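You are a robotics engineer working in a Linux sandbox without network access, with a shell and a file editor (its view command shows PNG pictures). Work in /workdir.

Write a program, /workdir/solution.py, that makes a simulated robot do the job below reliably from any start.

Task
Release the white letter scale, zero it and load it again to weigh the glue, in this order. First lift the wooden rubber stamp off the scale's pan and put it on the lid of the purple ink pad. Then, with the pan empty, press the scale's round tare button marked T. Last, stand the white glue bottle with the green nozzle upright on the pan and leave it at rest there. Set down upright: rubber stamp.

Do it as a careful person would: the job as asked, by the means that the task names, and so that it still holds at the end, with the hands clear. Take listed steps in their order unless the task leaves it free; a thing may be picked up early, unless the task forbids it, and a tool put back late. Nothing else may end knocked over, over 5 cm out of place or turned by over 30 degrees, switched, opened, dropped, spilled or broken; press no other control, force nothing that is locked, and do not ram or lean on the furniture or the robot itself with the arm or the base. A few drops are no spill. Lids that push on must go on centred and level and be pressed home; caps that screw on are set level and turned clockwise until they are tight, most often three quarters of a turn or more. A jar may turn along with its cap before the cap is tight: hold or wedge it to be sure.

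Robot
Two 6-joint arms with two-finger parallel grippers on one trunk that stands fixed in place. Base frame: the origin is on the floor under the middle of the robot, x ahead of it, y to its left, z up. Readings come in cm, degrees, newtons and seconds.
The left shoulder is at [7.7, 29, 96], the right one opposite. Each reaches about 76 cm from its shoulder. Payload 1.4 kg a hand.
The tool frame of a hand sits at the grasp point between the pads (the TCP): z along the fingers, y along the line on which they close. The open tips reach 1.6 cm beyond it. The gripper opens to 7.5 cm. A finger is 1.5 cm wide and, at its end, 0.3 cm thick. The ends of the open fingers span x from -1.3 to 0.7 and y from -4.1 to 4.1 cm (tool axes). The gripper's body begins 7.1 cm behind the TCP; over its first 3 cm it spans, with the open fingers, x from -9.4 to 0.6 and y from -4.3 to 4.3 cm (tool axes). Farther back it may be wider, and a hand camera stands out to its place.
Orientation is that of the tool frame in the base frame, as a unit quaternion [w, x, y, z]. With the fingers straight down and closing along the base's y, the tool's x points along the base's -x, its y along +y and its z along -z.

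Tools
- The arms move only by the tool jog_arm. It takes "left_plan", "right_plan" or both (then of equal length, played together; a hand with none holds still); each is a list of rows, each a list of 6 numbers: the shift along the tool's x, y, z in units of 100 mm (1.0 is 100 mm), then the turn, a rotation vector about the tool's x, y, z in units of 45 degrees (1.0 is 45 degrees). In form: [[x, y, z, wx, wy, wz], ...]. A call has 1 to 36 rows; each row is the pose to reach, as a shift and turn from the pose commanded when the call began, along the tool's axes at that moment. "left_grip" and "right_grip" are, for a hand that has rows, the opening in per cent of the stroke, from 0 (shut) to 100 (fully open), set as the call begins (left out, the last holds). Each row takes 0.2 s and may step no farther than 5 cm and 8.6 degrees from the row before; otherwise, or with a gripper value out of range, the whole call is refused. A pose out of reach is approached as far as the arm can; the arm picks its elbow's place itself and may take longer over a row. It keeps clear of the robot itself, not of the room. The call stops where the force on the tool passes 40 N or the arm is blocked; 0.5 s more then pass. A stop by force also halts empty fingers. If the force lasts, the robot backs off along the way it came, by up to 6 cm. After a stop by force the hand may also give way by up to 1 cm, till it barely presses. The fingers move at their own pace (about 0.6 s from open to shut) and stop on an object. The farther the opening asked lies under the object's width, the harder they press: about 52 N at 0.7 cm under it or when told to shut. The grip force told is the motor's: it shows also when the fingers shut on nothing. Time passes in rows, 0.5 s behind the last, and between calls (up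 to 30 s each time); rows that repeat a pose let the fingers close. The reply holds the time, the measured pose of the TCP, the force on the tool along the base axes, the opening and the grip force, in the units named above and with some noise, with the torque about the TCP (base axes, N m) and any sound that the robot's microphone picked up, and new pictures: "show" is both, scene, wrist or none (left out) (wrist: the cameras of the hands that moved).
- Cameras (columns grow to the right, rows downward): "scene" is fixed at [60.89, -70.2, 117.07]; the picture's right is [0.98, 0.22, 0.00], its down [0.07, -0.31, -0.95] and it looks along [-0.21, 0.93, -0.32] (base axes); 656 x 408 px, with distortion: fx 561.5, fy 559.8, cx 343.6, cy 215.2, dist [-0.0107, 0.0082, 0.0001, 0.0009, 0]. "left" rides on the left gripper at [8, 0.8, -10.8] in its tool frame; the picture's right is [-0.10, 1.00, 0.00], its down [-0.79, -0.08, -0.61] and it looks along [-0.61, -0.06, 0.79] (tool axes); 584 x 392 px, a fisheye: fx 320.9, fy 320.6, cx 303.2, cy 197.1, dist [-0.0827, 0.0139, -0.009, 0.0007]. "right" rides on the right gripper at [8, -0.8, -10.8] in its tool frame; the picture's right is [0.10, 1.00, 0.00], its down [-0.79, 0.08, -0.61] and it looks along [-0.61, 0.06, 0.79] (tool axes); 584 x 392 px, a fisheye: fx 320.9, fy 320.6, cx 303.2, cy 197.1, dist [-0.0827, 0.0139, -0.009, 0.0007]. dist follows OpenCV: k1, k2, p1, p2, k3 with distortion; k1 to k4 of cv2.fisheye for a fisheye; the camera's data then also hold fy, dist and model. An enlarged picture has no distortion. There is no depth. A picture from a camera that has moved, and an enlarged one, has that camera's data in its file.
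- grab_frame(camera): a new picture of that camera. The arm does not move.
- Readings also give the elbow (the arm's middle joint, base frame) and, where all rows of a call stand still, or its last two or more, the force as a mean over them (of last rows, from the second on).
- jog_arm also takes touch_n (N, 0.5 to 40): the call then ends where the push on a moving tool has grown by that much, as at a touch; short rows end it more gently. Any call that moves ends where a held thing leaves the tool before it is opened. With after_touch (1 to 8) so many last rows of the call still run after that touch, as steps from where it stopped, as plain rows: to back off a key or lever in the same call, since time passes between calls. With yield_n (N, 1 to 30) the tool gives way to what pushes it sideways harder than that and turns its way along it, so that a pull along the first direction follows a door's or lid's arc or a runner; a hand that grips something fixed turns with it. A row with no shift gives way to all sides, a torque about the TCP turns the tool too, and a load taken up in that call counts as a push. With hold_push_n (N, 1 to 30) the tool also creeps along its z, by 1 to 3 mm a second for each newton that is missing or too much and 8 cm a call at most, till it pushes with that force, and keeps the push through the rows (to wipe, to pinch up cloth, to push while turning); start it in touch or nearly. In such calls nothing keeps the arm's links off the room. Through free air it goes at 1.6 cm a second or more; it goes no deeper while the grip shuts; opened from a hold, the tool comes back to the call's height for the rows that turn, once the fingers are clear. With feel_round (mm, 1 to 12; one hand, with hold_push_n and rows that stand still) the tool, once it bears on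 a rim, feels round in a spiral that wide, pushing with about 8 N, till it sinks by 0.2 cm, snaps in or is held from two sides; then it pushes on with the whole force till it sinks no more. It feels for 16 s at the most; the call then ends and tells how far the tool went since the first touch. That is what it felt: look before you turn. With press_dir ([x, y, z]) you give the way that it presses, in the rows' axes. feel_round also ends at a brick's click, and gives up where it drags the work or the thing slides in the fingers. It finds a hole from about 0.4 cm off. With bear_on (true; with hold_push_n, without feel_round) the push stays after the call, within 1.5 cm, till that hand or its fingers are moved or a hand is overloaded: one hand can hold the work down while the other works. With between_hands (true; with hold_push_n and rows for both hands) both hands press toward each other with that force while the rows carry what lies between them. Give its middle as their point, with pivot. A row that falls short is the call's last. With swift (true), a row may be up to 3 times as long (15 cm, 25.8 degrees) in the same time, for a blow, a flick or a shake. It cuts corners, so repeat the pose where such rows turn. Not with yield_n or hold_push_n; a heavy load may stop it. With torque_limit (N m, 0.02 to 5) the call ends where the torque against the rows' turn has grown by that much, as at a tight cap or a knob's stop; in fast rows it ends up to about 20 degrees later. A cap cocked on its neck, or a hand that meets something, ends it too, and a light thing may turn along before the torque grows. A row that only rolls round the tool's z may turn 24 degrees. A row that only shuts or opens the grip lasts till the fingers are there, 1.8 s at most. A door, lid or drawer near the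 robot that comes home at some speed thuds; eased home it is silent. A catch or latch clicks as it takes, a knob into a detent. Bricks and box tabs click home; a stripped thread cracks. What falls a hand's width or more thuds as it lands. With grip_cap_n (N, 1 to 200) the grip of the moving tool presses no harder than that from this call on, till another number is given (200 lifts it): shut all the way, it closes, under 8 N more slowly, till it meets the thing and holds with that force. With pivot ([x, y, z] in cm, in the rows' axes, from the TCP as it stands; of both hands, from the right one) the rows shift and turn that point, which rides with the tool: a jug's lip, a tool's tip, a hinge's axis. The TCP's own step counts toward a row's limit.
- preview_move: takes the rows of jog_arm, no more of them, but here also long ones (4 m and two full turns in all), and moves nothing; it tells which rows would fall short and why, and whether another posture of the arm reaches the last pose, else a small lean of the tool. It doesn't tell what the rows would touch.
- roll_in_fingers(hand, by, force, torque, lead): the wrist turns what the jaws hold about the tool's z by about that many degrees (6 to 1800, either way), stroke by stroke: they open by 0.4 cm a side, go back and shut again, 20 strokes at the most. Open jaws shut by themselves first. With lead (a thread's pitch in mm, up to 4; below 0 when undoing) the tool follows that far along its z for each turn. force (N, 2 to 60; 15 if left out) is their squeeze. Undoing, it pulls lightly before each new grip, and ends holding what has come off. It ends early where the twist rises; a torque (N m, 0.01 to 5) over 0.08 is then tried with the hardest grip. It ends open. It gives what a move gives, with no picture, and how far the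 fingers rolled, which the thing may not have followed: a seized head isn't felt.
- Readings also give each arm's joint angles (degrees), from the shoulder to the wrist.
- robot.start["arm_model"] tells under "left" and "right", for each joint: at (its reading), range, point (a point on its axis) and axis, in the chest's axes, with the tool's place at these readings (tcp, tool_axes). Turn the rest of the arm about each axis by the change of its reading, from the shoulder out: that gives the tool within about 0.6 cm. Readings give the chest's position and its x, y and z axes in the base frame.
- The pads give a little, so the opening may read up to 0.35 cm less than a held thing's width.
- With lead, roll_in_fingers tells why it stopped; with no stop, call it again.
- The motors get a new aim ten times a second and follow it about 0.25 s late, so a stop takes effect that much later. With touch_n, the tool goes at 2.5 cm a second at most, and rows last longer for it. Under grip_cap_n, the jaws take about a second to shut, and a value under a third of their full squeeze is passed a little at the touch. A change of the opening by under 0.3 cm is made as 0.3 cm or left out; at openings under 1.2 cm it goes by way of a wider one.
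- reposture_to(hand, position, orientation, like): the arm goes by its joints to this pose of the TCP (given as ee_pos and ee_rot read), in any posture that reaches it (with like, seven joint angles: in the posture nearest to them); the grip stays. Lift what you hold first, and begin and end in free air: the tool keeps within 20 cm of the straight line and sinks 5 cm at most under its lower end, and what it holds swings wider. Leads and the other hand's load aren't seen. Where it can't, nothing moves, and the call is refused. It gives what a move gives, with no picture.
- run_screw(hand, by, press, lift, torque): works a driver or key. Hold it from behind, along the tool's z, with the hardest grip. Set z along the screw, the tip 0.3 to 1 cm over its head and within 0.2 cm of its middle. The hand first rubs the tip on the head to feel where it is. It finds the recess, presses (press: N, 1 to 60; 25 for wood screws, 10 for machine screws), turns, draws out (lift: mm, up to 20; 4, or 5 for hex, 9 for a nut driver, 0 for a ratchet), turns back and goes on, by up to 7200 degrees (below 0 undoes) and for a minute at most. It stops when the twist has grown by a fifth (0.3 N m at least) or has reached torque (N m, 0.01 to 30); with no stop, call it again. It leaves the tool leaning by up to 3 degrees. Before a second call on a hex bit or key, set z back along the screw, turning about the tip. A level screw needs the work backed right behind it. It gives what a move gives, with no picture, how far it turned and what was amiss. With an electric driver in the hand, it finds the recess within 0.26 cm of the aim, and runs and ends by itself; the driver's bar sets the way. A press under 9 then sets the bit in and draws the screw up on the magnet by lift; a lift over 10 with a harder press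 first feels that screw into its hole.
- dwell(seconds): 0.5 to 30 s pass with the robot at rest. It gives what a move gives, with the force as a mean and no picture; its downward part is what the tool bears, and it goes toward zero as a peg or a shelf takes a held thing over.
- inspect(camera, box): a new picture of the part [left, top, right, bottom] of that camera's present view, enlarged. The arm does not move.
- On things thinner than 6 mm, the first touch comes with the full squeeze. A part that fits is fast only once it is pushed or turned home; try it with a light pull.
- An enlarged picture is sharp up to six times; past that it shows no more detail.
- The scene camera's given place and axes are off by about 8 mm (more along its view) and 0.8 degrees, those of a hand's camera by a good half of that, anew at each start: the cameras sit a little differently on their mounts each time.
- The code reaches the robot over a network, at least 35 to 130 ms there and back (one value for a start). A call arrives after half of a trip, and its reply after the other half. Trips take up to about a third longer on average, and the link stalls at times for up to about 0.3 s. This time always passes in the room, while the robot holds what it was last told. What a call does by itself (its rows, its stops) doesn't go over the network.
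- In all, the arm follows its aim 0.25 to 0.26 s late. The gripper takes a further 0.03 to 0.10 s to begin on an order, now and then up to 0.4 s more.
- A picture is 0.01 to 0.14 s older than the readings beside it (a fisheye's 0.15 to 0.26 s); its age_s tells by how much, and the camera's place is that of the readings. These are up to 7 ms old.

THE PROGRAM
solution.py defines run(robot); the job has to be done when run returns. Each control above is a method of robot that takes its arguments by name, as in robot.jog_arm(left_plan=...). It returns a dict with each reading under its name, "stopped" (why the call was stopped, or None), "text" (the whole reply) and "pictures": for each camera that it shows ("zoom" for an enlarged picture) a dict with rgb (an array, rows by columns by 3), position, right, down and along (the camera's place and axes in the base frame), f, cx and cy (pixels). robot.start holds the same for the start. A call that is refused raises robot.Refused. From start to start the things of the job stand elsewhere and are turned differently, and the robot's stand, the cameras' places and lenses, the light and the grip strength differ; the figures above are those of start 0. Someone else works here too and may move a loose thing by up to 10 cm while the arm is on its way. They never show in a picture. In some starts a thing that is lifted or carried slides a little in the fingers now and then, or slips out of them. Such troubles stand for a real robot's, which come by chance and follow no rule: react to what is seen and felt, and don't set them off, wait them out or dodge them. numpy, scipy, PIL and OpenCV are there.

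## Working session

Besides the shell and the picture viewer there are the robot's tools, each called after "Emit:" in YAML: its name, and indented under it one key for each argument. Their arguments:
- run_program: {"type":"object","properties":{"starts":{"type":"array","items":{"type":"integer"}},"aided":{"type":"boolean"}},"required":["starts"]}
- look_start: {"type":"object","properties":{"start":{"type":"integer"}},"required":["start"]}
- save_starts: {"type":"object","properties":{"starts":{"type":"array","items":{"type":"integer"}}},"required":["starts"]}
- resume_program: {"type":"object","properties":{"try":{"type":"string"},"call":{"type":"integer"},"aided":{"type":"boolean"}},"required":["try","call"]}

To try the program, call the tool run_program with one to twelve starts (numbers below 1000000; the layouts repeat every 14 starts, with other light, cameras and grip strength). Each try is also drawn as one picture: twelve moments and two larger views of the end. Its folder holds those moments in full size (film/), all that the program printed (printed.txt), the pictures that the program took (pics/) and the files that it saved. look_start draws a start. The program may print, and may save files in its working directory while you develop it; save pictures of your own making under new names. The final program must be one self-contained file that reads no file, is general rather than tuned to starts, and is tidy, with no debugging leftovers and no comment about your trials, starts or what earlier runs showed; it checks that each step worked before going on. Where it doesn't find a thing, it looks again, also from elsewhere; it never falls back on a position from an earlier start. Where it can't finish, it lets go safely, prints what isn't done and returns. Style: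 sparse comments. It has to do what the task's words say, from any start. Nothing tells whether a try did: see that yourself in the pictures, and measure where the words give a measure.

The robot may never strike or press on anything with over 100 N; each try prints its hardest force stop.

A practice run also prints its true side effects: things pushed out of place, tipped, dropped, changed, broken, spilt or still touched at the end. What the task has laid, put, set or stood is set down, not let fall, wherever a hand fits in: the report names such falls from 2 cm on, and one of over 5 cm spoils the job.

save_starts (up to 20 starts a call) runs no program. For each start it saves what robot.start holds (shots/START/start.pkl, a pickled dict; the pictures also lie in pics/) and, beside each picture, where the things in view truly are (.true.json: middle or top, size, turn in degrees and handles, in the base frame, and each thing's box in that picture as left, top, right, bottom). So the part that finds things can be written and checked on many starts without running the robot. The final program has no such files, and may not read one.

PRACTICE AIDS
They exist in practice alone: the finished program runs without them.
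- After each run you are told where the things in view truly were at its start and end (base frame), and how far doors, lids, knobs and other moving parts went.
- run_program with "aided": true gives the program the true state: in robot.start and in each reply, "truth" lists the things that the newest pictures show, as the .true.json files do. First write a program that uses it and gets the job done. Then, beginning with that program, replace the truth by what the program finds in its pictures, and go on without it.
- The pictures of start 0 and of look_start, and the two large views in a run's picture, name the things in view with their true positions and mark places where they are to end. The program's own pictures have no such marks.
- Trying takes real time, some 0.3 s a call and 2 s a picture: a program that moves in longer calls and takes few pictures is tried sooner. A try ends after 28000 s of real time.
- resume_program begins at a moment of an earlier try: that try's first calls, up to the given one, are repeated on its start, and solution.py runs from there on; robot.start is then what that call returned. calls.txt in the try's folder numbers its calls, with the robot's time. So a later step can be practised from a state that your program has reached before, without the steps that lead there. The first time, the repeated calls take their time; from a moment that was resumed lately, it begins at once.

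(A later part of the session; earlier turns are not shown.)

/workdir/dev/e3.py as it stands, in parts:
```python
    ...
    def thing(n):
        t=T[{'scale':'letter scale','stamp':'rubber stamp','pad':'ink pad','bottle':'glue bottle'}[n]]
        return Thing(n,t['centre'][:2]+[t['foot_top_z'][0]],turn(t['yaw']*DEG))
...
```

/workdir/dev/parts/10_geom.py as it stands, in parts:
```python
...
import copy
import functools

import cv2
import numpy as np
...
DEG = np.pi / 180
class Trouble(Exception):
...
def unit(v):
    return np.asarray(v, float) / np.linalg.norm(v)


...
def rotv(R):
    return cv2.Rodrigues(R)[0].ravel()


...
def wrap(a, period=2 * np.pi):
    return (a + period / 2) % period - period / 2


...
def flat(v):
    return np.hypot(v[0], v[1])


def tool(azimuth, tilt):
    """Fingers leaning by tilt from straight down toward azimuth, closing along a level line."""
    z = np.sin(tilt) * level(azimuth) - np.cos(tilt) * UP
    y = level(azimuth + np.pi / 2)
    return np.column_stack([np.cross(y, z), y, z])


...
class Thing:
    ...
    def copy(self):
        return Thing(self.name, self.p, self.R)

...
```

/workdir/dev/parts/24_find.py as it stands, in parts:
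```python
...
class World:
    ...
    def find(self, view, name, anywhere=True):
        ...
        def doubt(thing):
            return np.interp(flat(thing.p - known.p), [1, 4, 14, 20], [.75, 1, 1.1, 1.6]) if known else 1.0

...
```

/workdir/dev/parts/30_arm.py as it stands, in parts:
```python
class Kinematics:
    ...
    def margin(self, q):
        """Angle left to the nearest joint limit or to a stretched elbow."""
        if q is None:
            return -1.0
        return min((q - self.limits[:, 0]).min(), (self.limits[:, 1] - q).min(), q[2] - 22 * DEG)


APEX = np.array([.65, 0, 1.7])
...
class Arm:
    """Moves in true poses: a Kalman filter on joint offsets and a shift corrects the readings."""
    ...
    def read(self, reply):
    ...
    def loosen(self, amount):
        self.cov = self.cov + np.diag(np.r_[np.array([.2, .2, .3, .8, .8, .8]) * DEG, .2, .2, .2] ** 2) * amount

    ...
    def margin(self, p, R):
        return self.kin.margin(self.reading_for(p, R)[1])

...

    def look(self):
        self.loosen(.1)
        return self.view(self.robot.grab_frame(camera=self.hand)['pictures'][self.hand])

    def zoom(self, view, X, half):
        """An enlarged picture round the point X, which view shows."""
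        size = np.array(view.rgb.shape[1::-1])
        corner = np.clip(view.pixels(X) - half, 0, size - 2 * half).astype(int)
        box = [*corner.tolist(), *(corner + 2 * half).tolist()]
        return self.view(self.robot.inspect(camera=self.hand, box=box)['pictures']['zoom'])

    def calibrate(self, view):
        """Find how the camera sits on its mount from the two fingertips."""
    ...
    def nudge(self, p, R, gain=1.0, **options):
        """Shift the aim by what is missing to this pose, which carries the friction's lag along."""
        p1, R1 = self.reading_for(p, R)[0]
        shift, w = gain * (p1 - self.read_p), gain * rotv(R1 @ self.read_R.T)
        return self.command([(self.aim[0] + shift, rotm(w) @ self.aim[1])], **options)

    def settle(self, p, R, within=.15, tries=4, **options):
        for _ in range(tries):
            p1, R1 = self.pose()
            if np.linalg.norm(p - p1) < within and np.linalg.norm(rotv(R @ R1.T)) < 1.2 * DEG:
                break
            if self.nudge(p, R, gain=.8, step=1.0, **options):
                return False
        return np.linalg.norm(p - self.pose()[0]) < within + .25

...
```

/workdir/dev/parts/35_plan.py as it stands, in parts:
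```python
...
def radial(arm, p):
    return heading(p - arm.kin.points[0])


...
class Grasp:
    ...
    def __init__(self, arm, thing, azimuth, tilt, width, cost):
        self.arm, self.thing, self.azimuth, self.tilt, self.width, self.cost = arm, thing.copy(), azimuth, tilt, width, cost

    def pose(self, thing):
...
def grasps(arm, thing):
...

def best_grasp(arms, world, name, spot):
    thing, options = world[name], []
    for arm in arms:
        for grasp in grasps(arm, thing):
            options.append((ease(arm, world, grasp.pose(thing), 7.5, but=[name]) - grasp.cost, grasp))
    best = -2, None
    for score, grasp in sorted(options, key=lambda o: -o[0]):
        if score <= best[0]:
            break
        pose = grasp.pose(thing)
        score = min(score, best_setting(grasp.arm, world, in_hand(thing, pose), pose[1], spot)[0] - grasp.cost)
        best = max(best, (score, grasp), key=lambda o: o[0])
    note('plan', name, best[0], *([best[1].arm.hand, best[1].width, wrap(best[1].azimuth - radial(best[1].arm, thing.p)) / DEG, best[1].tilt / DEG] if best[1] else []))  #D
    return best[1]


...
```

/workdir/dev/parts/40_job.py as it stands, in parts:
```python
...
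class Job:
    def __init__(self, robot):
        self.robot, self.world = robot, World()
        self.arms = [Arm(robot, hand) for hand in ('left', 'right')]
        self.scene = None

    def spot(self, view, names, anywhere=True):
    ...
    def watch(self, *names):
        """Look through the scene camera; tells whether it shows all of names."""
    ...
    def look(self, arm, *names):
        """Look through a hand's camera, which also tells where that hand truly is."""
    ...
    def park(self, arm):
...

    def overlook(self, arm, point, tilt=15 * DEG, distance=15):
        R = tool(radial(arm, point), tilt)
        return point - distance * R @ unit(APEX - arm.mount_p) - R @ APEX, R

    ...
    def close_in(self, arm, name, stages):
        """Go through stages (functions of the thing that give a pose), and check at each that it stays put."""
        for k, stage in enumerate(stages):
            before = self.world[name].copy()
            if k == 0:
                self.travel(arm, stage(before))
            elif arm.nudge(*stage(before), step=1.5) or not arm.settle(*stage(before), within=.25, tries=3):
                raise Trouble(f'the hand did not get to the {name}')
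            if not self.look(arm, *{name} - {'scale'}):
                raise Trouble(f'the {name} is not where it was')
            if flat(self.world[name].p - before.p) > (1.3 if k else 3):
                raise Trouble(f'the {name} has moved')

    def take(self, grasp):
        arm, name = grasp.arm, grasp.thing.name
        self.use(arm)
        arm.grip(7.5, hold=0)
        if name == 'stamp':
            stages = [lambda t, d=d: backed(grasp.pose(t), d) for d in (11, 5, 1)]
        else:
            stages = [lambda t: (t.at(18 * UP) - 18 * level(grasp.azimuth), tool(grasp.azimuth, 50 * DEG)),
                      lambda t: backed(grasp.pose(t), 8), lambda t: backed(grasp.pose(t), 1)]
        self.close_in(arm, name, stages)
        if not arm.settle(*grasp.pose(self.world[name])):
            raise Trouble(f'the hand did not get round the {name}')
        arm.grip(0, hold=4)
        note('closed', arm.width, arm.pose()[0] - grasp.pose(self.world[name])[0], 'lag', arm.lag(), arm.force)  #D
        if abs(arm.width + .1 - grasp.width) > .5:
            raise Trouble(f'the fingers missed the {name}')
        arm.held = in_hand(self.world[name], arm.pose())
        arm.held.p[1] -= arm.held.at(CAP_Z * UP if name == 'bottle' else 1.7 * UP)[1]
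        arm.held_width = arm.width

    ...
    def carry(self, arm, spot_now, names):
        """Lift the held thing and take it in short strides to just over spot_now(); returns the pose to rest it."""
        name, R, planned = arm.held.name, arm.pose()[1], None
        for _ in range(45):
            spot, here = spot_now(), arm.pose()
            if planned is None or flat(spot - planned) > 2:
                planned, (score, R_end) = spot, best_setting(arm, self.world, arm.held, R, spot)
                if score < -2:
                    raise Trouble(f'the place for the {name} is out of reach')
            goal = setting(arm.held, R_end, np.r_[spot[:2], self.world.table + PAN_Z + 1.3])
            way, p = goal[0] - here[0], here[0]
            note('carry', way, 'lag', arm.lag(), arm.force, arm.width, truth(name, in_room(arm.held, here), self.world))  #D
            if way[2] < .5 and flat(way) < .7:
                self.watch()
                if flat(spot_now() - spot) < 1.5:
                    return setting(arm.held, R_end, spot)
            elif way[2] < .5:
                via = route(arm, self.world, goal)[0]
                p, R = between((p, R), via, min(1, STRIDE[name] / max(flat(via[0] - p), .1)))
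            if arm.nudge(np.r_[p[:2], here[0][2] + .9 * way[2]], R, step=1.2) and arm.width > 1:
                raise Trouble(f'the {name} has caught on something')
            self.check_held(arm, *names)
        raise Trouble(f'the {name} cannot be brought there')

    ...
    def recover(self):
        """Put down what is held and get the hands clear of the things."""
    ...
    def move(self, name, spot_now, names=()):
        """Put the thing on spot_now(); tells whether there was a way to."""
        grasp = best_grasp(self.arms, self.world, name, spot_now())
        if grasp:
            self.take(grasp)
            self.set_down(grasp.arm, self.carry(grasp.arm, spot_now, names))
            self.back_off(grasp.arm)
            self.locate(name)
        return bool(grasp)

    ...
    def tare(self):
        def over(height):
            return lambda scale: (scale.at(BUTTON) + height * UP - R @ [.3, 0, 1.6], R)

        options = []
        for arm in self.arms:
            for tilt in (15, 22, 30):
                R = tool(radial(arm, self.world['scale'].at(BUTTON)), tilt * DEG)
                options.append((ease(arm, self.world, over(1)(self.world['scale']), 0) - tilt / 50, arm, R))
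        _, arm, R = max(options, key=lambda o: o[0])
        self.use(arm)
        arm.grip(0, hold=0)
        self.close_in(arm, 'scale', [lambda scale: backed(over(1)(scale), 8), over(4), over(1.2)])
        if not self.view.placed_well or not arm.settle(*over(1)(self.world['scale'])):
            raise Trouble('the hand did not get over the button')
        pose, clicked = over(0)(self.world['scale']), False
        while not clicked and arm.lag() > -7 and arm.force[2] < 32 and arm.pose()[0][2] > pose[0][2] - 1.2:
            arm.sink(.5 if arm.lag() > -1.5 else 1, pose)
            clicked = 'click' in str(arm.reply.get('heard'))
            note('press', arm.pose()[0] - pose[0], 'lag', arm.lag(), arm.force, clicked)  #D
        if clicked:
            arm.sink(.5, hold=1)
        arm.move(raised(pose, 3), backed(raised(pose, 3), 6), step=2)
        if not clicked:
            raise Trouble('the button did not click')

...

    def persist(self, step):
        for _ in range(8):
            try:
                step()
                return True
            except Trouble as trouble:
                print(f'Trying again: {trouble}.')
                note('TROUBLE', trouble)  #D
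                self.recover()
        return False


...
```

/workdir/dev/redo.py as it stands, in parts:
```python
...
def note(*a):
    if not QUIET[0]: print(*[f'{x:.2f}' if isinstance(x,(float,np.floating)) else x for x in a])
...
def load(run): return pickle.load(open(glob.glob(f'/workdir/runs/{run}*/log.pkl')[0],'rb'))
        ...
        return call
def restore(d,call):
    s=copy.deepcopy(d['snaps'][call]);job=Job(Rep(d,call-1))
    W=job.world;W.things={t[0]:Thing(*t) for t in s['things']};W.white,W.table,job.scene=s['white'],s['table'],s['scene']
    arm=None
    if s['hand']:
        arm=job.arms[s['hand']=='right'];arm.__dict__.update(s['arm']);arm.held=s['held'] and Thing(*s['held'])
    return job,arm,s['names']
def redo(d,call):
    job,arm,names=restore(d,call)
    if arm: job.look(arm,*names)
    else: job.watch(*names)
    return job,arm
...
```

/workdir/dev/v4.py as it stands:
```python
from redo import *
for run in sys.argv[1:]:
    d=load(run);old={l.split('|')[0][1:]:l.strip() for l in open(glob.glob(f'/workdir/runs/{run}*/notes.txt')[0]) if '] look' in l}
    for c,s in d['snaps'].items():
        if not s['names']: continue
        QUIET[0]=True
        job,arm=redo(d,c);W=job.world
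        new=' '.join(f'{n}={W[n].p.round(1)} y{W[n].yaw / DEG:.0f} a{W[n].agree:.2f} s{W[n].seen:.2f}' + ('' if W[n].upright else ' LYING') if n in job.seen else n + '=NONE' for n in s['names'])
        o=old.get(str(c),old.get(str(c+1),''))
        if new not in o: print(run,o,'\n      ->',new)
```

```bash
cd /workdir/dev; cat > ed.py <<'E'
def sub(f,a,b):
    f='/workdir/dev/parts/'+f
    s=open(f).read(); assert s.count(a)==1,(f,a,s.count(a)); open(f,'w').write(s.replace(a,b))
def between(f,a,b,new):
    f='/workdir/dev/parts/'+f
    s=open(f).read(); assert s.count(a)==1,(f,a,s.count(a)); i=s.index(a); j=s.index(b,i+len(a)) if b else len(s)
    open(f,'w').write(s[:i]+new+s[j:])
E
python - <<'E'
from ed import *
sub('10_geom.py',"import functools\n","import functools\nimport time\n")
sub('24_find.py',"[1, 4, 14, 20], [.75, 1, 1.1, 1.6]","[1, 4, 13, 18], [.75, 1, 1.1, 1.35]")
between('30_arm.py',"    def look(self):","    def zoom","""    def look(self):
        \"\"\"A picture taken at rest, since pictures trail the readings.\"\"\"
        self.loosen(.1)
        time.sleep(.25)
        for _ in range(3):
            view = self.view(self.robot.grab_frame(camera=self.hand)['pictures'][self.hand])
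            if np.linalg.norm(view.pivot - self.read_p) < .25:
                break
            self.read(self.robot.dwell(seconds=.5))
        return view

""")
between('30_arm.py',"    def settle(","    def lag","""    def settle(self, p, R, within=.15, tries=5):
        \"\"\"Creep to this pose; returns the distance that is left.\"\"\"
        for _ in range(tries):
            p1, R1 = self.pose()
            if np.linalg.norm(p - p1) < within and np.linalg.norm(rotv(R @ R1.T)) < 8 * within * DEG:
                break
            if self.nudge(p, R, gain=.8, step=1.0):
                raise Trouble('the hand has met something')
        return np.linalg.norm(p - self.pose()[0])

""")
between('40_job.py',"    def overlook(","    def use","""    def overlook(self, arm, point, distance=15):
        for tilt in (15, 22, 29, 36, 43):
            R = tool(radial(arm, point), tilt * DEG)
            pose = point - distance * R @ unit(APEX - arm.mount_p) - R @ APEX, R
            if arm.margin(*pose) > 8 * DEG:
                break
        return pose

""")
sub('40_job.py',"""            elif arm.nudge(*stage(before), step=1.5) or not arm.settle(*stage(before), within=.25, tries=3):
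""","""            elif arm.nudge(*stage(before), step=1.5) or arm.settle(*stage(before), within=.35, tries=3) > 1.2:
""")
sub('40_job.py',"        if not arm.settle(*grasp.pose(self.world[name])):","        if arm.settle(*grasp.pose(self.world[name])) > .6:")
sub('40_job.py',"not arm.settle(*over(1)(self.world['scale'])):","arm.settle(*over(1)(self.world['scale'])) > .5:")
sub('40_job.py',"                self.watch()\n                if flat(spot_now()","                self.watch(*names)\n                if flat(spot_now()")
# vary the grasp after a failure
sub('35_plan.py',"def best_grasp(arms, world, name, spot):\n    thing, options = world[name], []\n    for arm in arms:\n        for grasp in grasps(arm, thing):\n",
"def best_grasp(arms, world, name, spot, failed):\n    thing, options = world[name], []\n    for arm in arms:\n        for grasp in grasps(arm, thing):\n            grasp.cost += .3 * sum(grasp.resembles(other) for other in failed)\n")
sub('35_plan.py',"""        self.arm, self.thing, self.azimuth, self.tilt, self.width, self.cost = arm, thing.copy(), azimuth, tilt, width, cost
""","""        self.arm, self.thing, self.azimuth, self.tilt = arm, thing.copy(), azimuth, tilt
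        self.width, self.cost = width, cost

    def resembles(self, other):
        return (self.arm is other.arm and self.thing.name == other.thing.name and flat(self.thing.p - other.thing.p) < 2
                and abs(wrap(self.azimuth - other.azimuth)) < 14 * DEG and abs(self.tilt - other.tilt) < 9 * DEG)
""")
sub('40_job.py',"""        grasp = best_grasp(self.arms, self.world, name, spot_now())
        if grasp:
            self.take(grasp)
""","""        grasp = best_grasp(self.arms, self.world, name, spot_now(), self.failed)
        if grasp:
            self.failed.append(grasp)
            self.take(grasp)
            self.failed.pop()
""")
sub('40_job.py',"        self.scene = None\n","        self.scene = self.view = None\n        self.seen, self.failed = [], []\n")
between('40_job.py',"    def persist(",None,"""    def persist(self, step, tries=8):
        for attempt in range(tries):
            try:
                if attempt:
                    self.recover()
                step()
                return True
            except (Trouble, self.robot.Refused) as trouble:
                print(f'Setback: {trouble}.')
                note('TROUBLE', trouble)  #D
        return False

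    def finish(self):
        self.recover()
        for arm in self.arms:
            self.park(arm)


def run(robot):
    job = Job(robot)
    steps = {'put the stamp on the ink pad': job.clear_pan, 'press the tare button': job.tare,
             'stand the glue on the pan': job.weigh}
    for name in list(steps):
        if not job.persist(steps[name]):
            break
        del steps[name]
    job.persist(job.finish, tries=3)
    print('Not done: ' + '; '.join(steps) + '.' if steps else 'Done.')
""")
E
sed -i 's/^def restore/time.sleep=lambda s:None\ndef restore/' redo.py
sh build.sh
```

```text
1407 ../solution.py
```

Emit:
run_program:
  starts: [23,18,16,17,19,21]

```text
start 23: the program ran to its end; ended at 127 s after 121 calls; force stops 0; side effects: none; picture: runs/009_start23/film.png
truly, at the start (base frame, cm): rubber stamp middle [60.5, -1.7, 79.2], turned -90.0 degrees; ink pad middle [59.2, 14.9, 76.6], turned 42.0 degrees; letter scale tare button middle [49.4, -14.9, 77.9], slid to -0.0 (shut 0.0, open 0.2); glue bottle middle [64.8, 5.3, 84.2], turned -143.0 degrees; letter scale pan top [52.9, -3.7, 77.8], turned -45.0 degrees; letter scale middle [51.6, -4.9, 76.9], turned -45.0 degrees; left table drawer middle [29.5, 25.2, 66.4], slid to 0.0 (shut 0.0, open 31.0); glue nozzle middle [64.8, 5.3, 93.5], turned to 0.0 degrees (shut 0.0, open 180.0); ink pad lid middle [59.1, 15.0, 77.4], turned to -0.0 degrees (shut 0.0, open 125.0); long thin paper wedge middle [62.0, 29.5, 76.0], its own corners [[57.3, 28.0, 76.0], [57.9, 26.7, 76.0], [66.7, 31.5, 76.0], [66.3, 31.7, 76.0]], 100% lying open; long wide paper wedge middle [62.5, 30.9, 76.0], its own corners [[57.1, 30.0, 76.1], [57.2, 28.1, 76.0], [67.7, 32.6, 76.1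], [57.1, 30.0, 76.1]], 100% lying open; letter middle [36.0, 50.2, 76.0], its own corners [[25.3, 45.5, 76.0], [33.3, 38.8, 76.0], [46.8, 54.9, 76.0], [38.8, 61.6, 76.0]], 100% lying open
truly, at the end (base frame, cm): rubber stamp middle [59.4, 15.1, 78.9], turned -156.0 degrees; ink pad middle [59.3, 14.8, 76.6], turned 42.0 degrees; letter scale tare button middle [49.4, -14.9, 77.9], slid to -0.0 (shut 0.0, open 0.2); glue bottle middle [53.4, -3.2, 86.0], turned -145.0 degrees; letter scale pan top [52.9, -3.7, 77.8], turned -45.0 degrees; letter middle [36.0, 50.2, 76.0], its own corners [[25.3, 45.5, 76.0], [33.3, 38.8, 76.0], [46.8, 54.9, 76.0], [38.8, 61.6, 76.0]], 100% lying open; left table drawer middle [29.5, 25.2, 66.4], slid to 0.0 (shut 0.0, open 31.0); glue nozzle middle [53.4, -3.2, 95.3], turned to 0.0 degrees (shut 0.0, open 180.0); chrysanthemum spray middle [55.9, 38.3, 78.2], turned -45.0 degrees; long wide paper wedge middle [62.5, 30.9, 76.0], its own corners [[57.1, 30.0, 76.1], [57.2, 28.1, 76.0], [67.7, 32.6, 76.1], [57.1, 30.0, 76.1]], 100% lying open; long thin paper wedge middle [62.0, 29.5, 76.0], its own corners [[57.3, 28.0, 76.0], [57.9, 26.7, 76.0], [66.7, 31.5, 76.0], [66.3, 31.7, 76.0]], 100% lying open; paper strip middle [61.5, 35.5, 76.0], its own corners [[58.9, 35.3, 76.0], [63.7, 34.3, 76.0], [64.1, 36.0, 76.0], [59.2, 36.5, 76.0]], 100% lying open; ink pad lid middle [59.2, 14.9, 77.4], turned to -0.0 degrees (shut 0.0, open 125.0); letter scale middle [51.6, -4.9, 76.9], turned -45.0 degrees; paper strip middle [63.4, 32.9, 76.0], its own corners [[61.4, 30.9, 76.0], [61.4, 30.9, 76.0], [65.1, 34.6, 76.0], [63.4, 33.9, 76.0]], 100% lying open; chrysanthemum spray middle [59.3, 37.8, 78.0], turned -45.0 degrees
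truly, parts that move: letter scale tare button slides from 0 (shut) to 2 (open) mm: -0 at the start, -0 to 2 on the way, -0 at the end; left table drawer slides from 0 (shut) to 310 (open) mm: 0 at the start, 0 to 0 on the way, 0 at the end; glue nozzle turns from 0 (shut) to 180 (open) degrees: 0 at the start, 0 to 0 on the way, 0 at the end; ink pad lid turns from 0 (shut) to 125 (open) degrees: -0 at the start, -0 to -0 on the way, -0 at the end; right table drawer slides from 0 (shut) to 310 (open) mm: 0 at the start, 0 to 0 on the way, 0 at the end
Done.

start 18: the program ran to its end; ended at 135 s after 124 calls; force stops 0; side effects: none; picture: runs/009_start18/film.png
truly, at the start (base frame, cm): rubber stamp middle [60.0, -6.4, 79.2], turned 95.0 degrees; ink pad middle [59.4, 11.5, 76.6], turned -38.0 degrees; letter scale tare button middle [53.0, -18.4, 77.9], slid to -0.0 (shut 0.0, open 0.2); glue bottle middle [70.0, 3.7, 84.2], turned 135.0 degrees; letter scale pan top [56.4, -7.2, 77.8], turned -45.0 degrees; left table drawer middle [33.0, 21.7, 66.4], slid to 0.0 (shut 0.0, open 31.0); letter scale middle [55.2, -8.5, 76.9], turned -45.0 degrees; ink pad lid middle [59.5, 11.6, 77.4], turned to -0.0 degrees (shut 0.0, open 125.0); glue nozzle middle [70.0, 3.7, 93.5], turned to 0.0 degrees (shut 0.0, open 180.0); letter middle [39.6, 46.7, 76.0], its own corners [[28.8, 42.0, 76.0], [36.9, 35.3, 76.0], [50.3, 51.4, 76.0], [42.3, 58.1, 76.0]], 100% lying open; long thin paper wedge middle [65.6, 25.9, 76.0], its own corners [[60.8, 24.5, 76.0], [61.5, 23.2, 76.0], [70.2, 27.9, 76.0], [69.8, 28.2, 76.0]], 100% lying open; long wide paper wedge middle [66.0, 27.3, 76.0], its own corners [[60.7, 26.5, 76.1], [60.7, 24.6, 76.0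], [71.3, 29.1, 76.1], [60.7, 26.5, 76.1]], 100% lying open
truly, at the end (base frame, cm): rubber stamp middle [59.4, 11.4, 78.9], turned 131.0 degrees; ink pad middle [59.4, 11.5, 76.6], turned -38.0 degrees; letter scale tare button middle [53.0, -18.4, 77.9], slid to -0.0 (shut 0.0, open 0.2); glue bottle middle [56.7, -7.8, 86.0], turned 139.0 degrees; letter scale pan top [56.4, -7.2, 77.8], turned -45.0 degrees; letter middle [39.6, 46.7, 76.0], its own corners [[28.8, 42.0, 76.0], [36.9, 35.3, 76.0], [50.3, 51.4, 76.0], [42.3, 58.1, 76.0]], 100% lying open; left table drawer middle [33.0, 21.7, 66.4], slid to 0.0 (shut 0.0, open 31.0); glue nozzle middle [56.7, -7.8, 95.3], turned to 0.0 degrees (shut 0.0, open 180.0); letter scale middle [55.2, -8.5, 76.9], turned -45.0 degrees; chrysanthemum spray middle [59.4, 34.8, 78.2], turned -45.0 degrees; ink pad lid middle [59.5, 11.6, 77.4], turned to -0.0 degrees (shut 0.0, open 125.0)
truly, parts that move: letter scale tare button slides from 0 (shut) to 2 (open) mm: -0 at the start, -0 to 2 on the way, -0 at the end; left table drawer slides from 0 (shut) to 310 (open) mm: 0 at the start, 0 to 0 on the way, 0 at the end; ink pad lid turns from 0 (shut) to 125 (open) degrees: -0 at the start, -0 to -0 on the way, -0 at the end; glue nozzle turns from 0 (shut) to 180 (open) degrees: 0 at the start, 0 to 0 on the way, 0 at the end; right table drawer slides from 0 (shut) to 310 (open) mm: 0 at the start, 0 to 0 on the way, 0 at the end
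Done.

start 16: the program ran to its end; ended at 130 s after 117 calls; force stops 0; side effects: none; picture: runs/009_start16/film.png
truly, at the start (base frame, cm): rubber stamp middle [58.5, 1.9, 79.2], turned 134.0 degrees; ink pad middle [59.0, 16.4, 76.6], turned -61.0 degrees; letter scale tare button middle [49.4, -14.9, 77.9], slid to -0.0 (shut 0.0, open 0.2); glue bottle middle [70.7, -4.6, 84.2], turned 69.0 degrees; letter scale pan top [52.9, -3.7, 77.8], turned -45.0 degrees; letter scale middle [51.6, -4.9, 76.9], turned -45.0 degrees; left table drawer middle [29.5, 25.2, 66.4], slid to 0.0 (shut 0.0, open 31.0); ink pad lid middle [59.2, 16.4, 77.4], turned to -0.0 degrees (shut 0.0, open 125.0); long thin paper wedge middle [62.0, 29.5, 76.0], its own corners [[57.3, 28.0, 76.0], [57.9, 26.7, 76.0], [66.7, 31.5, 76.0], [66.3, 31.7, 76.0]], 100% lying open; long wide paper wedge middle [62.5, 30.9, 76.0], its own corners [[57.1, 30.0, 76.1], [57.2, 28.1, 76.0], [67.7, 32.6, 76.1], [57.1, 30.0, 76.1]], 100% lying open; glue nozzle middle [70.7, -4.6, 93.5], turned to 0.0 degrees (shut 0.0, open 180.0); paper strip middle [63.4, 32.9, 76.0], its own corners [[61.4, 30.9, 76.0], [61.4, 30.9, 76.0], [65.1, 34.6, 76.0], [63.4, 33.9, 76.0]], 100% lying open; paper strip middle [61.5, 35.5, 76.0], its own corners [[58.9, 35.3, 76.0], [63.7, 34.3, 76.0], [64.1, 36.0, 76.0], [59.2, 36.5, 76.0]], 100% lying open
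truly, at the end (base frame, cm): rubber stamp middle [59.2, 16.5, 78.9], turned 136.0 degrees; ink pad middle [59.0, 16.4, 76.6], turned -61.0 degrees; letter scale tare button middle [49.4, -14.9, 77.9], slid to -0.0 (shut 0.0, open 0.2); glue bottle middle [53.9, -4.5, 86.0], turned 76.0 degrees; letter scale pan top [52.9, -3.7, 77.8], turned -45.0 degrees; letter middle [36.0, 50.2, 76.0], its own corners [[25.3, 45.5, 76.0], [33.3, 38.8, 76.0], [46.8, 54.9, 76.0], [38.8, 61.6, 76.0]], 100% lying open; left table drawer middle [29.5, 25.2, 66.4], slid to 0.0 (shut 0.0, open 31.0); glue nozzle middle [53.9, -4.5, 95.3], turned to 0.0 degrees (shut 0.0, open 180.0); chrysanthemum spray middle [55.9, 38.3, 78.2], turned -45.0 degrees; long wide paper wedge middle [62.5, 30.9, 76.0], its own corners [[57.1, 30.0, 76.1], [57.2, 28.1, 76.0], [67.7, 32.6, 76.1], [57.1, 30.0, 76.1]], 100% lying open; long thin paper wedge middle [62.0, 29.5, 76.0], its own corners [[57.3, 28.0, 76.0], [57.9, 26.7, 76.0], [66.7, 31.5, 76.0], [66.3, 31.7, 76.0]], 100% lying open; ink pad lid middle [59.2, 16.4, 77.4], turned to -0.0 degrees (shut 0.0, open 125.0); paper strip middle [61.5, 35.5, 76.0], its own corners [[58.9, 35.3, 76.0], [63.7, 34.3, 76.0], [64.1, 36.0, 76.0], [59.2, 36.5, 76.0]], 100% lying open; letter scale middle [51.6, -4.9, 76.9], turned -45.0 degrees; paper strip middle [63.4, 32.9, 76.0], its own corners [[61.4, 30.9, 76.0], [61.4, 30.9, 76.0], [65.1, 34.6, 76.0], [63.4, 33.9, 76.0]], 100% lying open
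truly, parts that move: letter scale tare button slides from 0 (shut) to 2 (open) mm: -0 at the start, -0 to 2 on the way, -0 at the end; left table drawer slides from 0 (shut) to 310 (open) mm: 0 at the start, 0 to 0 on the way, 0 at the end; ink pad lid turns from 0 (shut) to 125 (open) degrees: -0 at the start, -0 to -0 on the way, -0 at the end; glue nozzle turns from 0 (shut) to 180 (open) degrees: 0 at the start, 0 to 0 on the way, 0 at the end; right table drawer slides from 0 (shut) to 310 (open) mm: 0 at the start, 0 to 0 on the way, 0 at the end
Done.

start 17: the program ran to its end; ended at 214 s after 206 calls; force stops 0; side effects: none; picture: runs/009_start17/film.png
truly, at the start (base frame, cm): rubber stamp middle [53.0, -4.6, 79.2], turned 133.0 degrees; ink pad middle [41.6, 22.9, 76.6], turned -39.0 degrees; letter scale tare button middle [45.9, -11.4, 77.9], slid to -0.0 (shut 0.0, open 0.2); glue bottle middle [62.6, 5.9, 84.2], turned 153.0 degrees; letter scale pan top [49.4, -0.1, 77.8], turned -45.0 degrees; ink pad lid middle [41.7, 23.0, 77.4], turned to -0.0 degrees (shut 0.0, open 125.0); letter scale middle [48.1, -1.4, 76.9], turned -45.0 degrees; glue nozzle middle [62.7, 5.9, 93.5], turned to 0.0 degrees (shut 0.0, open 180.0); left table drawer middle [25.9, 28.8, 66.4], slid to 0.0 (shut 0.0, open 31.0); long thin paper wedge middle [58.5, 33.0, 76.0], its own corners [[53.8, 31.5, 76.0], [54.4, 30.2, 76.0], [63.2, 35.0, 76.0], [62.7, 35.2, 76.0]], 100% lying open; long wide paper wedge middle [58.9, 34.4, 76.0], its own corners [[53.6, 33.5, 76.1], [53.7, 31.6, 76.0], [64.2, 36.2, 76.1], [53.6, 33.5, 76.1]], 100% lying open
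truly, at the end (base frame, cm): rubber stamp middle [42.4, 23.0, 78.9], turned 138.0 degrees; ink pad middle [41.6, 22.9, 76.6], turned -39.0 degrees; letter scale tare button middle [45.9, -11.4, 77.9], slid to -0.0 (shut 0.0, open 0.2); glue bottle middle [49.2, 1.7, 86.0], turned 155.0 degrees; letter scale pan top [49.4, -0.1, 77.8], turned -45.0 degrees; ink pad lid middle [41.7, 23.0, 77.4], turned to -0.0 degrees (shut 0.0, open 125.0); letter middle [32.5, 53.7, 76.0], its own corners [[21.8, 49.1, 76.0], [29.8, 42.3, 76.0], [43.3, 58.4, 76.0], [35.3, 65.2, 76.0]], 100% lying open; left table drawer middle [25.9, 28.8, 66.4], slid to 0.0 (shut 0.0, open 31.0); glue nozzle middle [49.2, 1.7, 95.3], turned to 0.0 degrees (shut 0.0, open 180.0); long wide paper wedge middle [58.9, 34.4, 76.0], its own corners [[53.6, 33.5, 76.1], [53.7, 31.6, 76.0], [64.2, 36.2, 76.1], [53.6, 33.5, 76.1]], 100% lying open; long thin paper wedge middle [58.5, 33.0, 76.0], its own corners [[53.8, 31.5, 76.0], [54.4, 30.2, 76.0], [63.2, 35.0, 76.0], [62.7, 35.2, 76.0]], 100% lying open; chrysanthemum spray middle [52.4, 41.8, 78.2], turned -45.0 degrees; paper strip middle [58.0, 39.0, 76.0], its own corners [[55.4, 38.8, 76.0], [60.2, 37.8, 76.0], [60.6, 39.5, 76.0], [55.7, 40.1, 76.0]], 100% lying open; paper strip middle [59.9, 36.5, 76.0], its own corners [[57.8, 34.4, 76.0], [57.8, 34.4, 76.0], [61.5, 38.1, 76.0], [59.9, 37.4, 76.0]], 100% lying open; letter scale middle [48.1, -1.4, 76.9], turned -45.0 degrees; chrysanthemum spray middle [55.8, 41.3, 78.0], turned -45.0 degrees
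truly, parts that move: letter scale tare button slides from 0 (shut) to 2 (open) mm: -0 at the start, -0 to 2 on the way, -0 at the end; ink pad lid turns from 0 (shut) to 125 (open) degrees: -0 at the start, -0 to -0 on the way, -0 at the end; glue nozzle turns from 0 (shut) to 180 (open) degrees: 0 at the start, 0 to 0 on the way, 0 at the end; left table drawer slides from 0 (shut) to 310 (open) mm: 0 at the start, 0 to 0 on the way, 0 at the end; right table drawer slides from 0 (shut) to 310 (open) mm: 0 at the start, 0 to 0 on the way, 0 at the end
Setback: the bottle is not on the pan.
Setback: the bottle is not where it was.
Setback: the bottle is not where it was.
Setback: the bottle is not where it was.
Setback: the bottle is not where it was.
Setback: the bottle has moved.
Setback: the bottle has moved.
Done.

start 19: the program ran to its end; ended at 128 s after 129 calls; force stops 0; side effects: none; picture: runs/009_start19/film.png
truly, at the start (base frame, cm): rubber stamp middle [53.2, -1.0, 79.2], turned 8.0 degrees; ink pad middle [48.0, 19.5, 76.6], turned 44.0 degrees; letter scale tare button middle [45.9, -11.4, 77.9], slid to -0.0 (shut 0.0, open 0.2); glue bottle middle [62.3, 14.9, 84.2], turned 35.0 degrees; letter scale pan top [49.4, -0.1, 77.8], turned -45.0 degrees; ink pad lid middle [47.9, 19.6, 77.4], turned to -0.0 degrees (shut 0.0, open 125.0); letter scale middle [48.1, -1.4, 76.9], turned -45.0 degrees; glue nozzle middle [62.3, 14.9, 93.5], turned to 0.0 degrees (shut 0.0, open 180.0); left table drawer middle [25.9, 28.8, 66.4], slid to 0.0 (shut 0.0, open 31.0); long thin paper wedge middle [58.5, 33.0, 76.0], its own corners [[53.8, 31.5, 76.0], [54.4, 30.3, 76.0], [63.1, 35.0, 76.0], [62.7, 35.2, 76.0]], 100%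 lying open; long wide paper wedge middle [58.9, 34.4, 76.0], its own corners [[53.6, 33.5, 76.1], [53.7, 31.6, 76.0], [64.2, 36.2, 76.1], [53.6, 33.5, 76.1]], 100% lying open; paper strip middle [59.9, 36.5, 76.0], its own corners [[57.8, 34.5, 76.0], [57.8, 34.5, 76.0], [61.5, 38.1, 76.0], [59.9, 37.4, 76.0]], 100% lying open; paper strip middle [58.0, 39.1, 76.0], its own corners [[55.4, 38.8, 76.0], [60.2, 37.9, 76.0], [60.6, 39.5, 76.0], [55.7, 40.1, 76.0]], 100% lying open; letter middle [32.5, 53.8, 76.0], its own corners [[21.7, 49.1, 76.0], [29.8, 42.3, 76.0], [43.3, 58.4, 76.0], [35.2, 65.2, 76.0]], 100% lying open
truly, at the end (base frame, cm): rubber stamp middle [48.8, 19.4, 78.9], turned 13.0 degrees; ink pad middle [48.0, 19.5, 76.6], turned 44.0 degrees; letter scale tare button middle [45.9, -11.4, 77.9], slid to -0.0 (shut 0.0, open 0.2); glue bottle middle [50.4, 0.7, 86.0], turned 32.0 degrees; letter scale pan top [49.4, -0.1, 77.8], turned -45.0 degrees; letter middle [32.5, 53.8, 76.0], its own corners [[21.7, 49.1, 76.0], [29.8, 42.3, 76.0], [43.3, 58.4, 76.0], [35.2, 65.2, 76.0]], 100% lying open; ink pad lid middle [47.9, 19.6, 77.4], turned to -0.0 degrees (shut 0.0, open 125.0); left table drawer middle [25.9, 28.8, 66.4], slid to 0.0 (shut 0.0, open 31.0); long wide paper wedge middle [58.9, 34.4, 76.0], its own corners [[53.6, 33.5, 76.1], [53.7, 31.6, 76.0], [64.2, 36.2, 76.1], [53.6, 33.5, 76.1]], 100% lying open; long thin paper wedge middle [58.5, 33.0, 76.0], its own corners [[53.8, 31.5, 76.0], [54.4, 30.3, 76.0], [63.1, 35.0, 76.0], [62.7, 35.2, 76.0]], 100% lying open; glue nozzle middle [50.4, 0.7, 95.3], turned to 0.0 degrees (shut 0.0, open 180.0); chrysanthemum spray middle [52.3, 41.9, 78.2], turned -45.0 degrees; paper strip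 middle [58.0, 39.1, 76.0], its own corners [[55.4, 38.8, 76.0], [60.2, 37.9, 76.0], [60.6, 39.5, 76.0], [55.7, 40.1, 76.0]], 100% lying open; paper scrap middle [59.1, 36.9, 76.0], its own corners [[58.4, 36.7, 76.0], [58.4, 35.4, 76.0], [59.9, 37.7, 76.0], [59.9, 37.8, 76.0]], 100% lying open; paper strip middle [59.9, 36.5, 76.0], its own corners [[57.8, 34.5, 76.0], [57.8, 34.5, 76.0], [61.5, 38.1, 76.0], [59.9, 37.4, 76.0]], 100% lying open; chrysanthemum spray middle [55.8, 41.3, 78.0], turned -45.0 degrees
truly, parts that move: letter scale tare button slides from 0 (shut) to 2 (open) mm: -0 at the start, -0 to 2 on the way, -0 at the end; ink pad lid turns from 0 (shut) to 125 (open) degrees: -0 at the start, -0 to -0 on the way, -0 at the end; glue nozzle turns from 0 (shut) to 180 (open) degrees: 0 at the start, 0 to 0 on the way, 0 at the end; left table drawer slides from 0 (shut) to 310 (open) mm: 0 at the start, 0 to 0 on the way, 0 at the end; right table drawer slides from 0 (shut) to 310 (open) mm: 0 at the start, 0 to 0 on the way, 0 at the end
Done.

start 21: the program ran to its end; ended at 125 s after 116 calls; force stops 0; side effects: none; picture: runs/009_start21/film.png
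truly, at the start (base frame, cm): rubber stamp middle [57.8, 6.6, 79.2], turned -141.0 degrees; ink pad middle [55.2, 22.7, 76.6], turned 128.0 degrees; letter scale tare button middle [49.4, -7.8, 77.9], slid to -0.0 (shut 0.0, open 0.2); glue bottle middle [67.9, 12.8, 84.2], turned 161.0 degrees; letter scale pan top [52.9, 3.4, 77.8], turned -45.0 degrees; letter scale middle [51.6, 2.1, 76.9], turned -45.0 degrees; ink pad lid middle [55.1, 22.6, 77.4], turned to -0.0 degrees (shut 0.0, open 125.0); left table drawer middle [29.4, 32.3, 66.4], slid to 0.0 (shut 0.0, open 31.0); glue nozzle middle [67.9, 12.8, 93.5], turned to 0.0 degrees (shut 0.0, open 180.0)
truly, at the end (base frame, cm): rubber stamp middle [55.8, 22.6, 78.9], turned -130.0 degrees; ink pad middle [55.2, 22.7, 76.6], turned 128.0 degrees; letter scale tare button middle [49.4, -7.8, 77.9], slid to -0.0 (shut 0.0, open 0.2); glue bottle middle [53.7, 2.8, 86.0], turned 163.0 degrees; letter scale pan top [52.9, 3.4, 77.8], turned -45.0 degrees; left table drawer middle [29.4, 32.3, 66.4], slid to 0.0 (shut 0.0, open 31.0); letter middle [36.0, 57.3, 76.0], its own corners [[25.3, 52.6, 76.0], [33.3, 45.9, 76.0], [46.8, 62.0, 76.0], [38.8, 68.7, 76.0]], 100% lying open; ink pad lid middle [55.1, 22.6, 77.4], turned to -0.0 degrees (shut 0.0, open 125.0); glue nozzle middle [53.7, 2.8, 95.3], turned to 0.0 degrees (shut 0.0, open 180.0); long wide paper wedge middle [62.5, 37.9, 76.0], its own corners [[57.1, 37.1, 76.1], [57.2, 35.2, 76.0], [67.7, 39.7, 76.1], [57.1, 37.1, 76.1]], 100% lying open; long thin paper wedge middle [62.0, 36.5, 76.0], its own corners [[57.3, 35.1, 76.0], [57.9, 33.8, 76.0], [66.7, 38.5, 76.0], [66.3, 38.8, 76.0]], 100% lying open; chrysanthemum spray middle [55.9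, 45.4, 78.2], turned -45.0 degrees; paper strip middle [61.5, 42.6, 76.0], its own corners [[58.9, 42.4, 76.0], [63.7, 41.4, 76.0], [64.1, 43.1, 76.0], [59.2, 43.6, 76.0]], 100% lying open
truly, parts that move: letter scale tare button slides from 0 (shut) to 2 (open) mm: -0 at the start, -0 to 2 on the way, -0 at the end; ink pad lid turns from 0 (shut) to 125 (open) degrees: -0 at the start, -0 to -0 on the way, -0 at the end; left table drawer slides from 0 (shut) to 310 (open) mm: 0 at the start, 0 to 0 on the way, 0 at the end; glue nozzle turns from 0 (shut) to 180 (open) degrees: 0 at the start, 0 to 0 on the way, 0 at the end; right table drawer slides from 0 (shut) to 310 (open) mm: 0 at the start, 0 to 0 on the way, 0 at the end
Done.
```

```bash
cd /workdir; awk '/plan bottle/{f=1} f' runs/009_start17/notes.txt | cut -c1-170 | grep -v "down\|tips" | head -90; grep -c "held unseen" runs/009*/notes.txt; grep -h "HEARD\|STOP\|tight" runs/009*/notes.txt
```

```text
[124|118] plan bottle 1.73 right 2.85 0.00 72.00
[127|122] look right ok0 bottle=[64.3  2.6 76. ] y151 a0.78 s0.88 e3.4
[130|126] look right ok0 bottle=[63.8  2.3 76. ] y157 a1.00 s0.37 e3.9
[134|130] look right ok0 bottle=[63.5  2.4 76. ] y156 a0.94 s0.32 e4.1
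[140|136] closed 2.76 [0.09 0.14 0.21] lag -0.96 [-2.7 -2.2  0.9]
[140|136] carry [-14.47  -4.47   3.1 ] lag -0.96 [-2.7 -2.2  0.9] 2.76 
[142|138] look right ok0 e4.1
[142|138] held [0.   0.01 0.09] [-0.2   0.21  0.61] 0.97 0.32
[142|138] carry [-14.2   -4.22   2.93] lag 1.65 [-0.7 -0.5 -3.8] 2.76 
[144|139] look right ok0 e4.1
[144|139] held [0.   0.01 0.09] [-0.04  0.29  0.68] 1.00 0.33
[144|139] carry [-13.64  -3.82   2.56] lag 3.90 [-1.5 -1.3 -5.9] 2.76 
[146|141] look right ok0 e4.2
[146|141] held [0.   0.01 0.07] [-0.14  0.2   0.61] 1.00 0.32
[146|141] carry [-13.67  -4.01  -0.07] lag 3.57 [ 7.5  4.2 -3.4] 2.76 
[148|143] look right ok0 e4.1
[148|143] held [ 0.01 -0.    0.06] [0.73 0.16 0.16] 1.00 0.34
[148|143] carry [-11.25  -3.34   0.12] lag 3.70 [ 9.4  4.8 -2.8] 2.76 
[150|144] look right ok0 e4.1
[150|144] held [ 0.02 -0.    0.03] [ 0.36  0.04 -0.15] 1.00 0.36
[150|144] carry [-8.96 -2.57 -0.23] lag 3.47 [ 6.5  4.8 -2.6] 2.76 
[152|146] look right ok0 e4.1
[152|146] held [0.02 0.   0.01] [ 0.07 -0.07 -0.27] 1.00 0.36
[152|146] carry [-6.61 -1.84 -0.11] lag 3.37 [ 6.3  3.6 -2.7] 2.76 
[154|148] look right ok0 e4.1
[154|148] held [0.01 0.   0.05] [0.69 0.09 0.22] 1.00 0.35
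[154|148] carry [-4.18 -1.16 -0.18] lag 3.20 [ 4.7  3.  -1.3] 2.76 
[156|150] look right ok0 e4.1
[156|150] held [ 0.02 -0.   -0.01] [ 0.03 -0.08 -0.32] 1.00 0.38
[156|150] carry [-1.68 -0.53 -0.15] lag 3.07 [ 4.9  2.7 -3.2] 2.76 
[158|151] look right ok0 e4.1
[158|151] held [ 0.02 -0.    0.  ] [ 0.22  0.01 -0.31] 0.98 0.38
[158|151] carry [-0.09  0.05 -0.15] lag 2.94 [ 4.8  2.  -3.9] 2.76 
[159|151] look scene ok1
[170|165] look right ok0 bottle=[50.3 -1.5 77.8] y158 a0.95 s0.40 e4.1
[172|169] look scene ok1 bottle=[ 50.7 -13.5  76. ] y118 a0.91 s0.42
[172|169] TROUBLE the bottle is not on the pan
[173|169] look scene ok1 bottle=[ 50.7 -13.8  76. ] y121 a0.90 s0.45
[173|169] plan bottle 1.73 right 2.85 0.00 72.00
[176|173] look right ok1 bottle=NONE e4.2
[176|173] TROUBLE the bottle is not where it was
[177|173] look right ok1 bottle=NONE e4.1
[178|173] look scene ok1 bottle=[ 50.7 -13.9  76. ] y123 a0.86 s0.46
[178|173] plan bottle 1.71 left 2.85 0.00 72.00
[182|181] look left ok1 bottle=NONE e1.7
[182|181] TROUBLE the bottle is not where it was
[183|181] look left ok1 bottle=NONE e1.7
[184|181] look scene ok1 bottle=[ 50.7 -13.8  76. ] y123 a0.90 s0.45
[184|181] plan bottle 1.48 right 2.85 -15.00 72.00
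[188|190] look right ok1 bottle=NONE e3.7
[188|190] TROUBLE the bottle is not where it was
[189|190] look right ok1 bottle=NONE e3.7
[190|190] look scene ok1 bottle=[ 50.7 -13.8  76. ] y124 a0.90 s0.45
[190|190] plan bottle 1.48 right 2.85 15.00 72.00
[193|194] look right ok1 bottle=NONE e4.8
[193|194] TROUBLE the bottle is not where it was
[194|194] look right ok1 bottle=NONE e4.8
[195|194] look scene ok1 bottle=[ 50.7 -13.7  76. ] y124 a0.88 s0.46
[195|194] plan bottle 1.46 left 2.85 15.00 72.00
[199|202] look left ok1 bottle=[52.9 -0.9 77.8] y5 a0.97 s0.26 e1.6
[199|202] TROUBLE the bottle has moved
[200|202] look left ok1 bottle=[52.8 -0.9 77.8] y5 a0.97 s0.26 e1.7
[200|202] plan bottle 1.73 right 2.85 0.00 72.00
[204|211] look right ok1 bottle=[48.6 -0.6 77.8] y-17 a0.85 s0.68 e4.0
[204|211] TROUBLE the bottle has moved
[205|211] look right ok1 bottle=[48.9 -0.3 77.8] y-21 a0.84 s0.68 e4.0
runs/009_start16/notes.txt:0
runs/009_start17/notes.txt:0
runs/009_start18/notes.txt:0
runs/009_start19/notes.txt:0
runs/009_start21/notes.txt:0
runs/009_start23/notes.txt:15
[64|69] HEARD click
[120|115] HEARD click
[72|77] HEARD click
[94|103] tight route 0.52
[71|70] HEARD click
[93|93] tight route 0.52
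[62|66] HEARD click
[87|94] tight route 0.67
[26|26] tight route 0.02
[72|75] HEARD click
```

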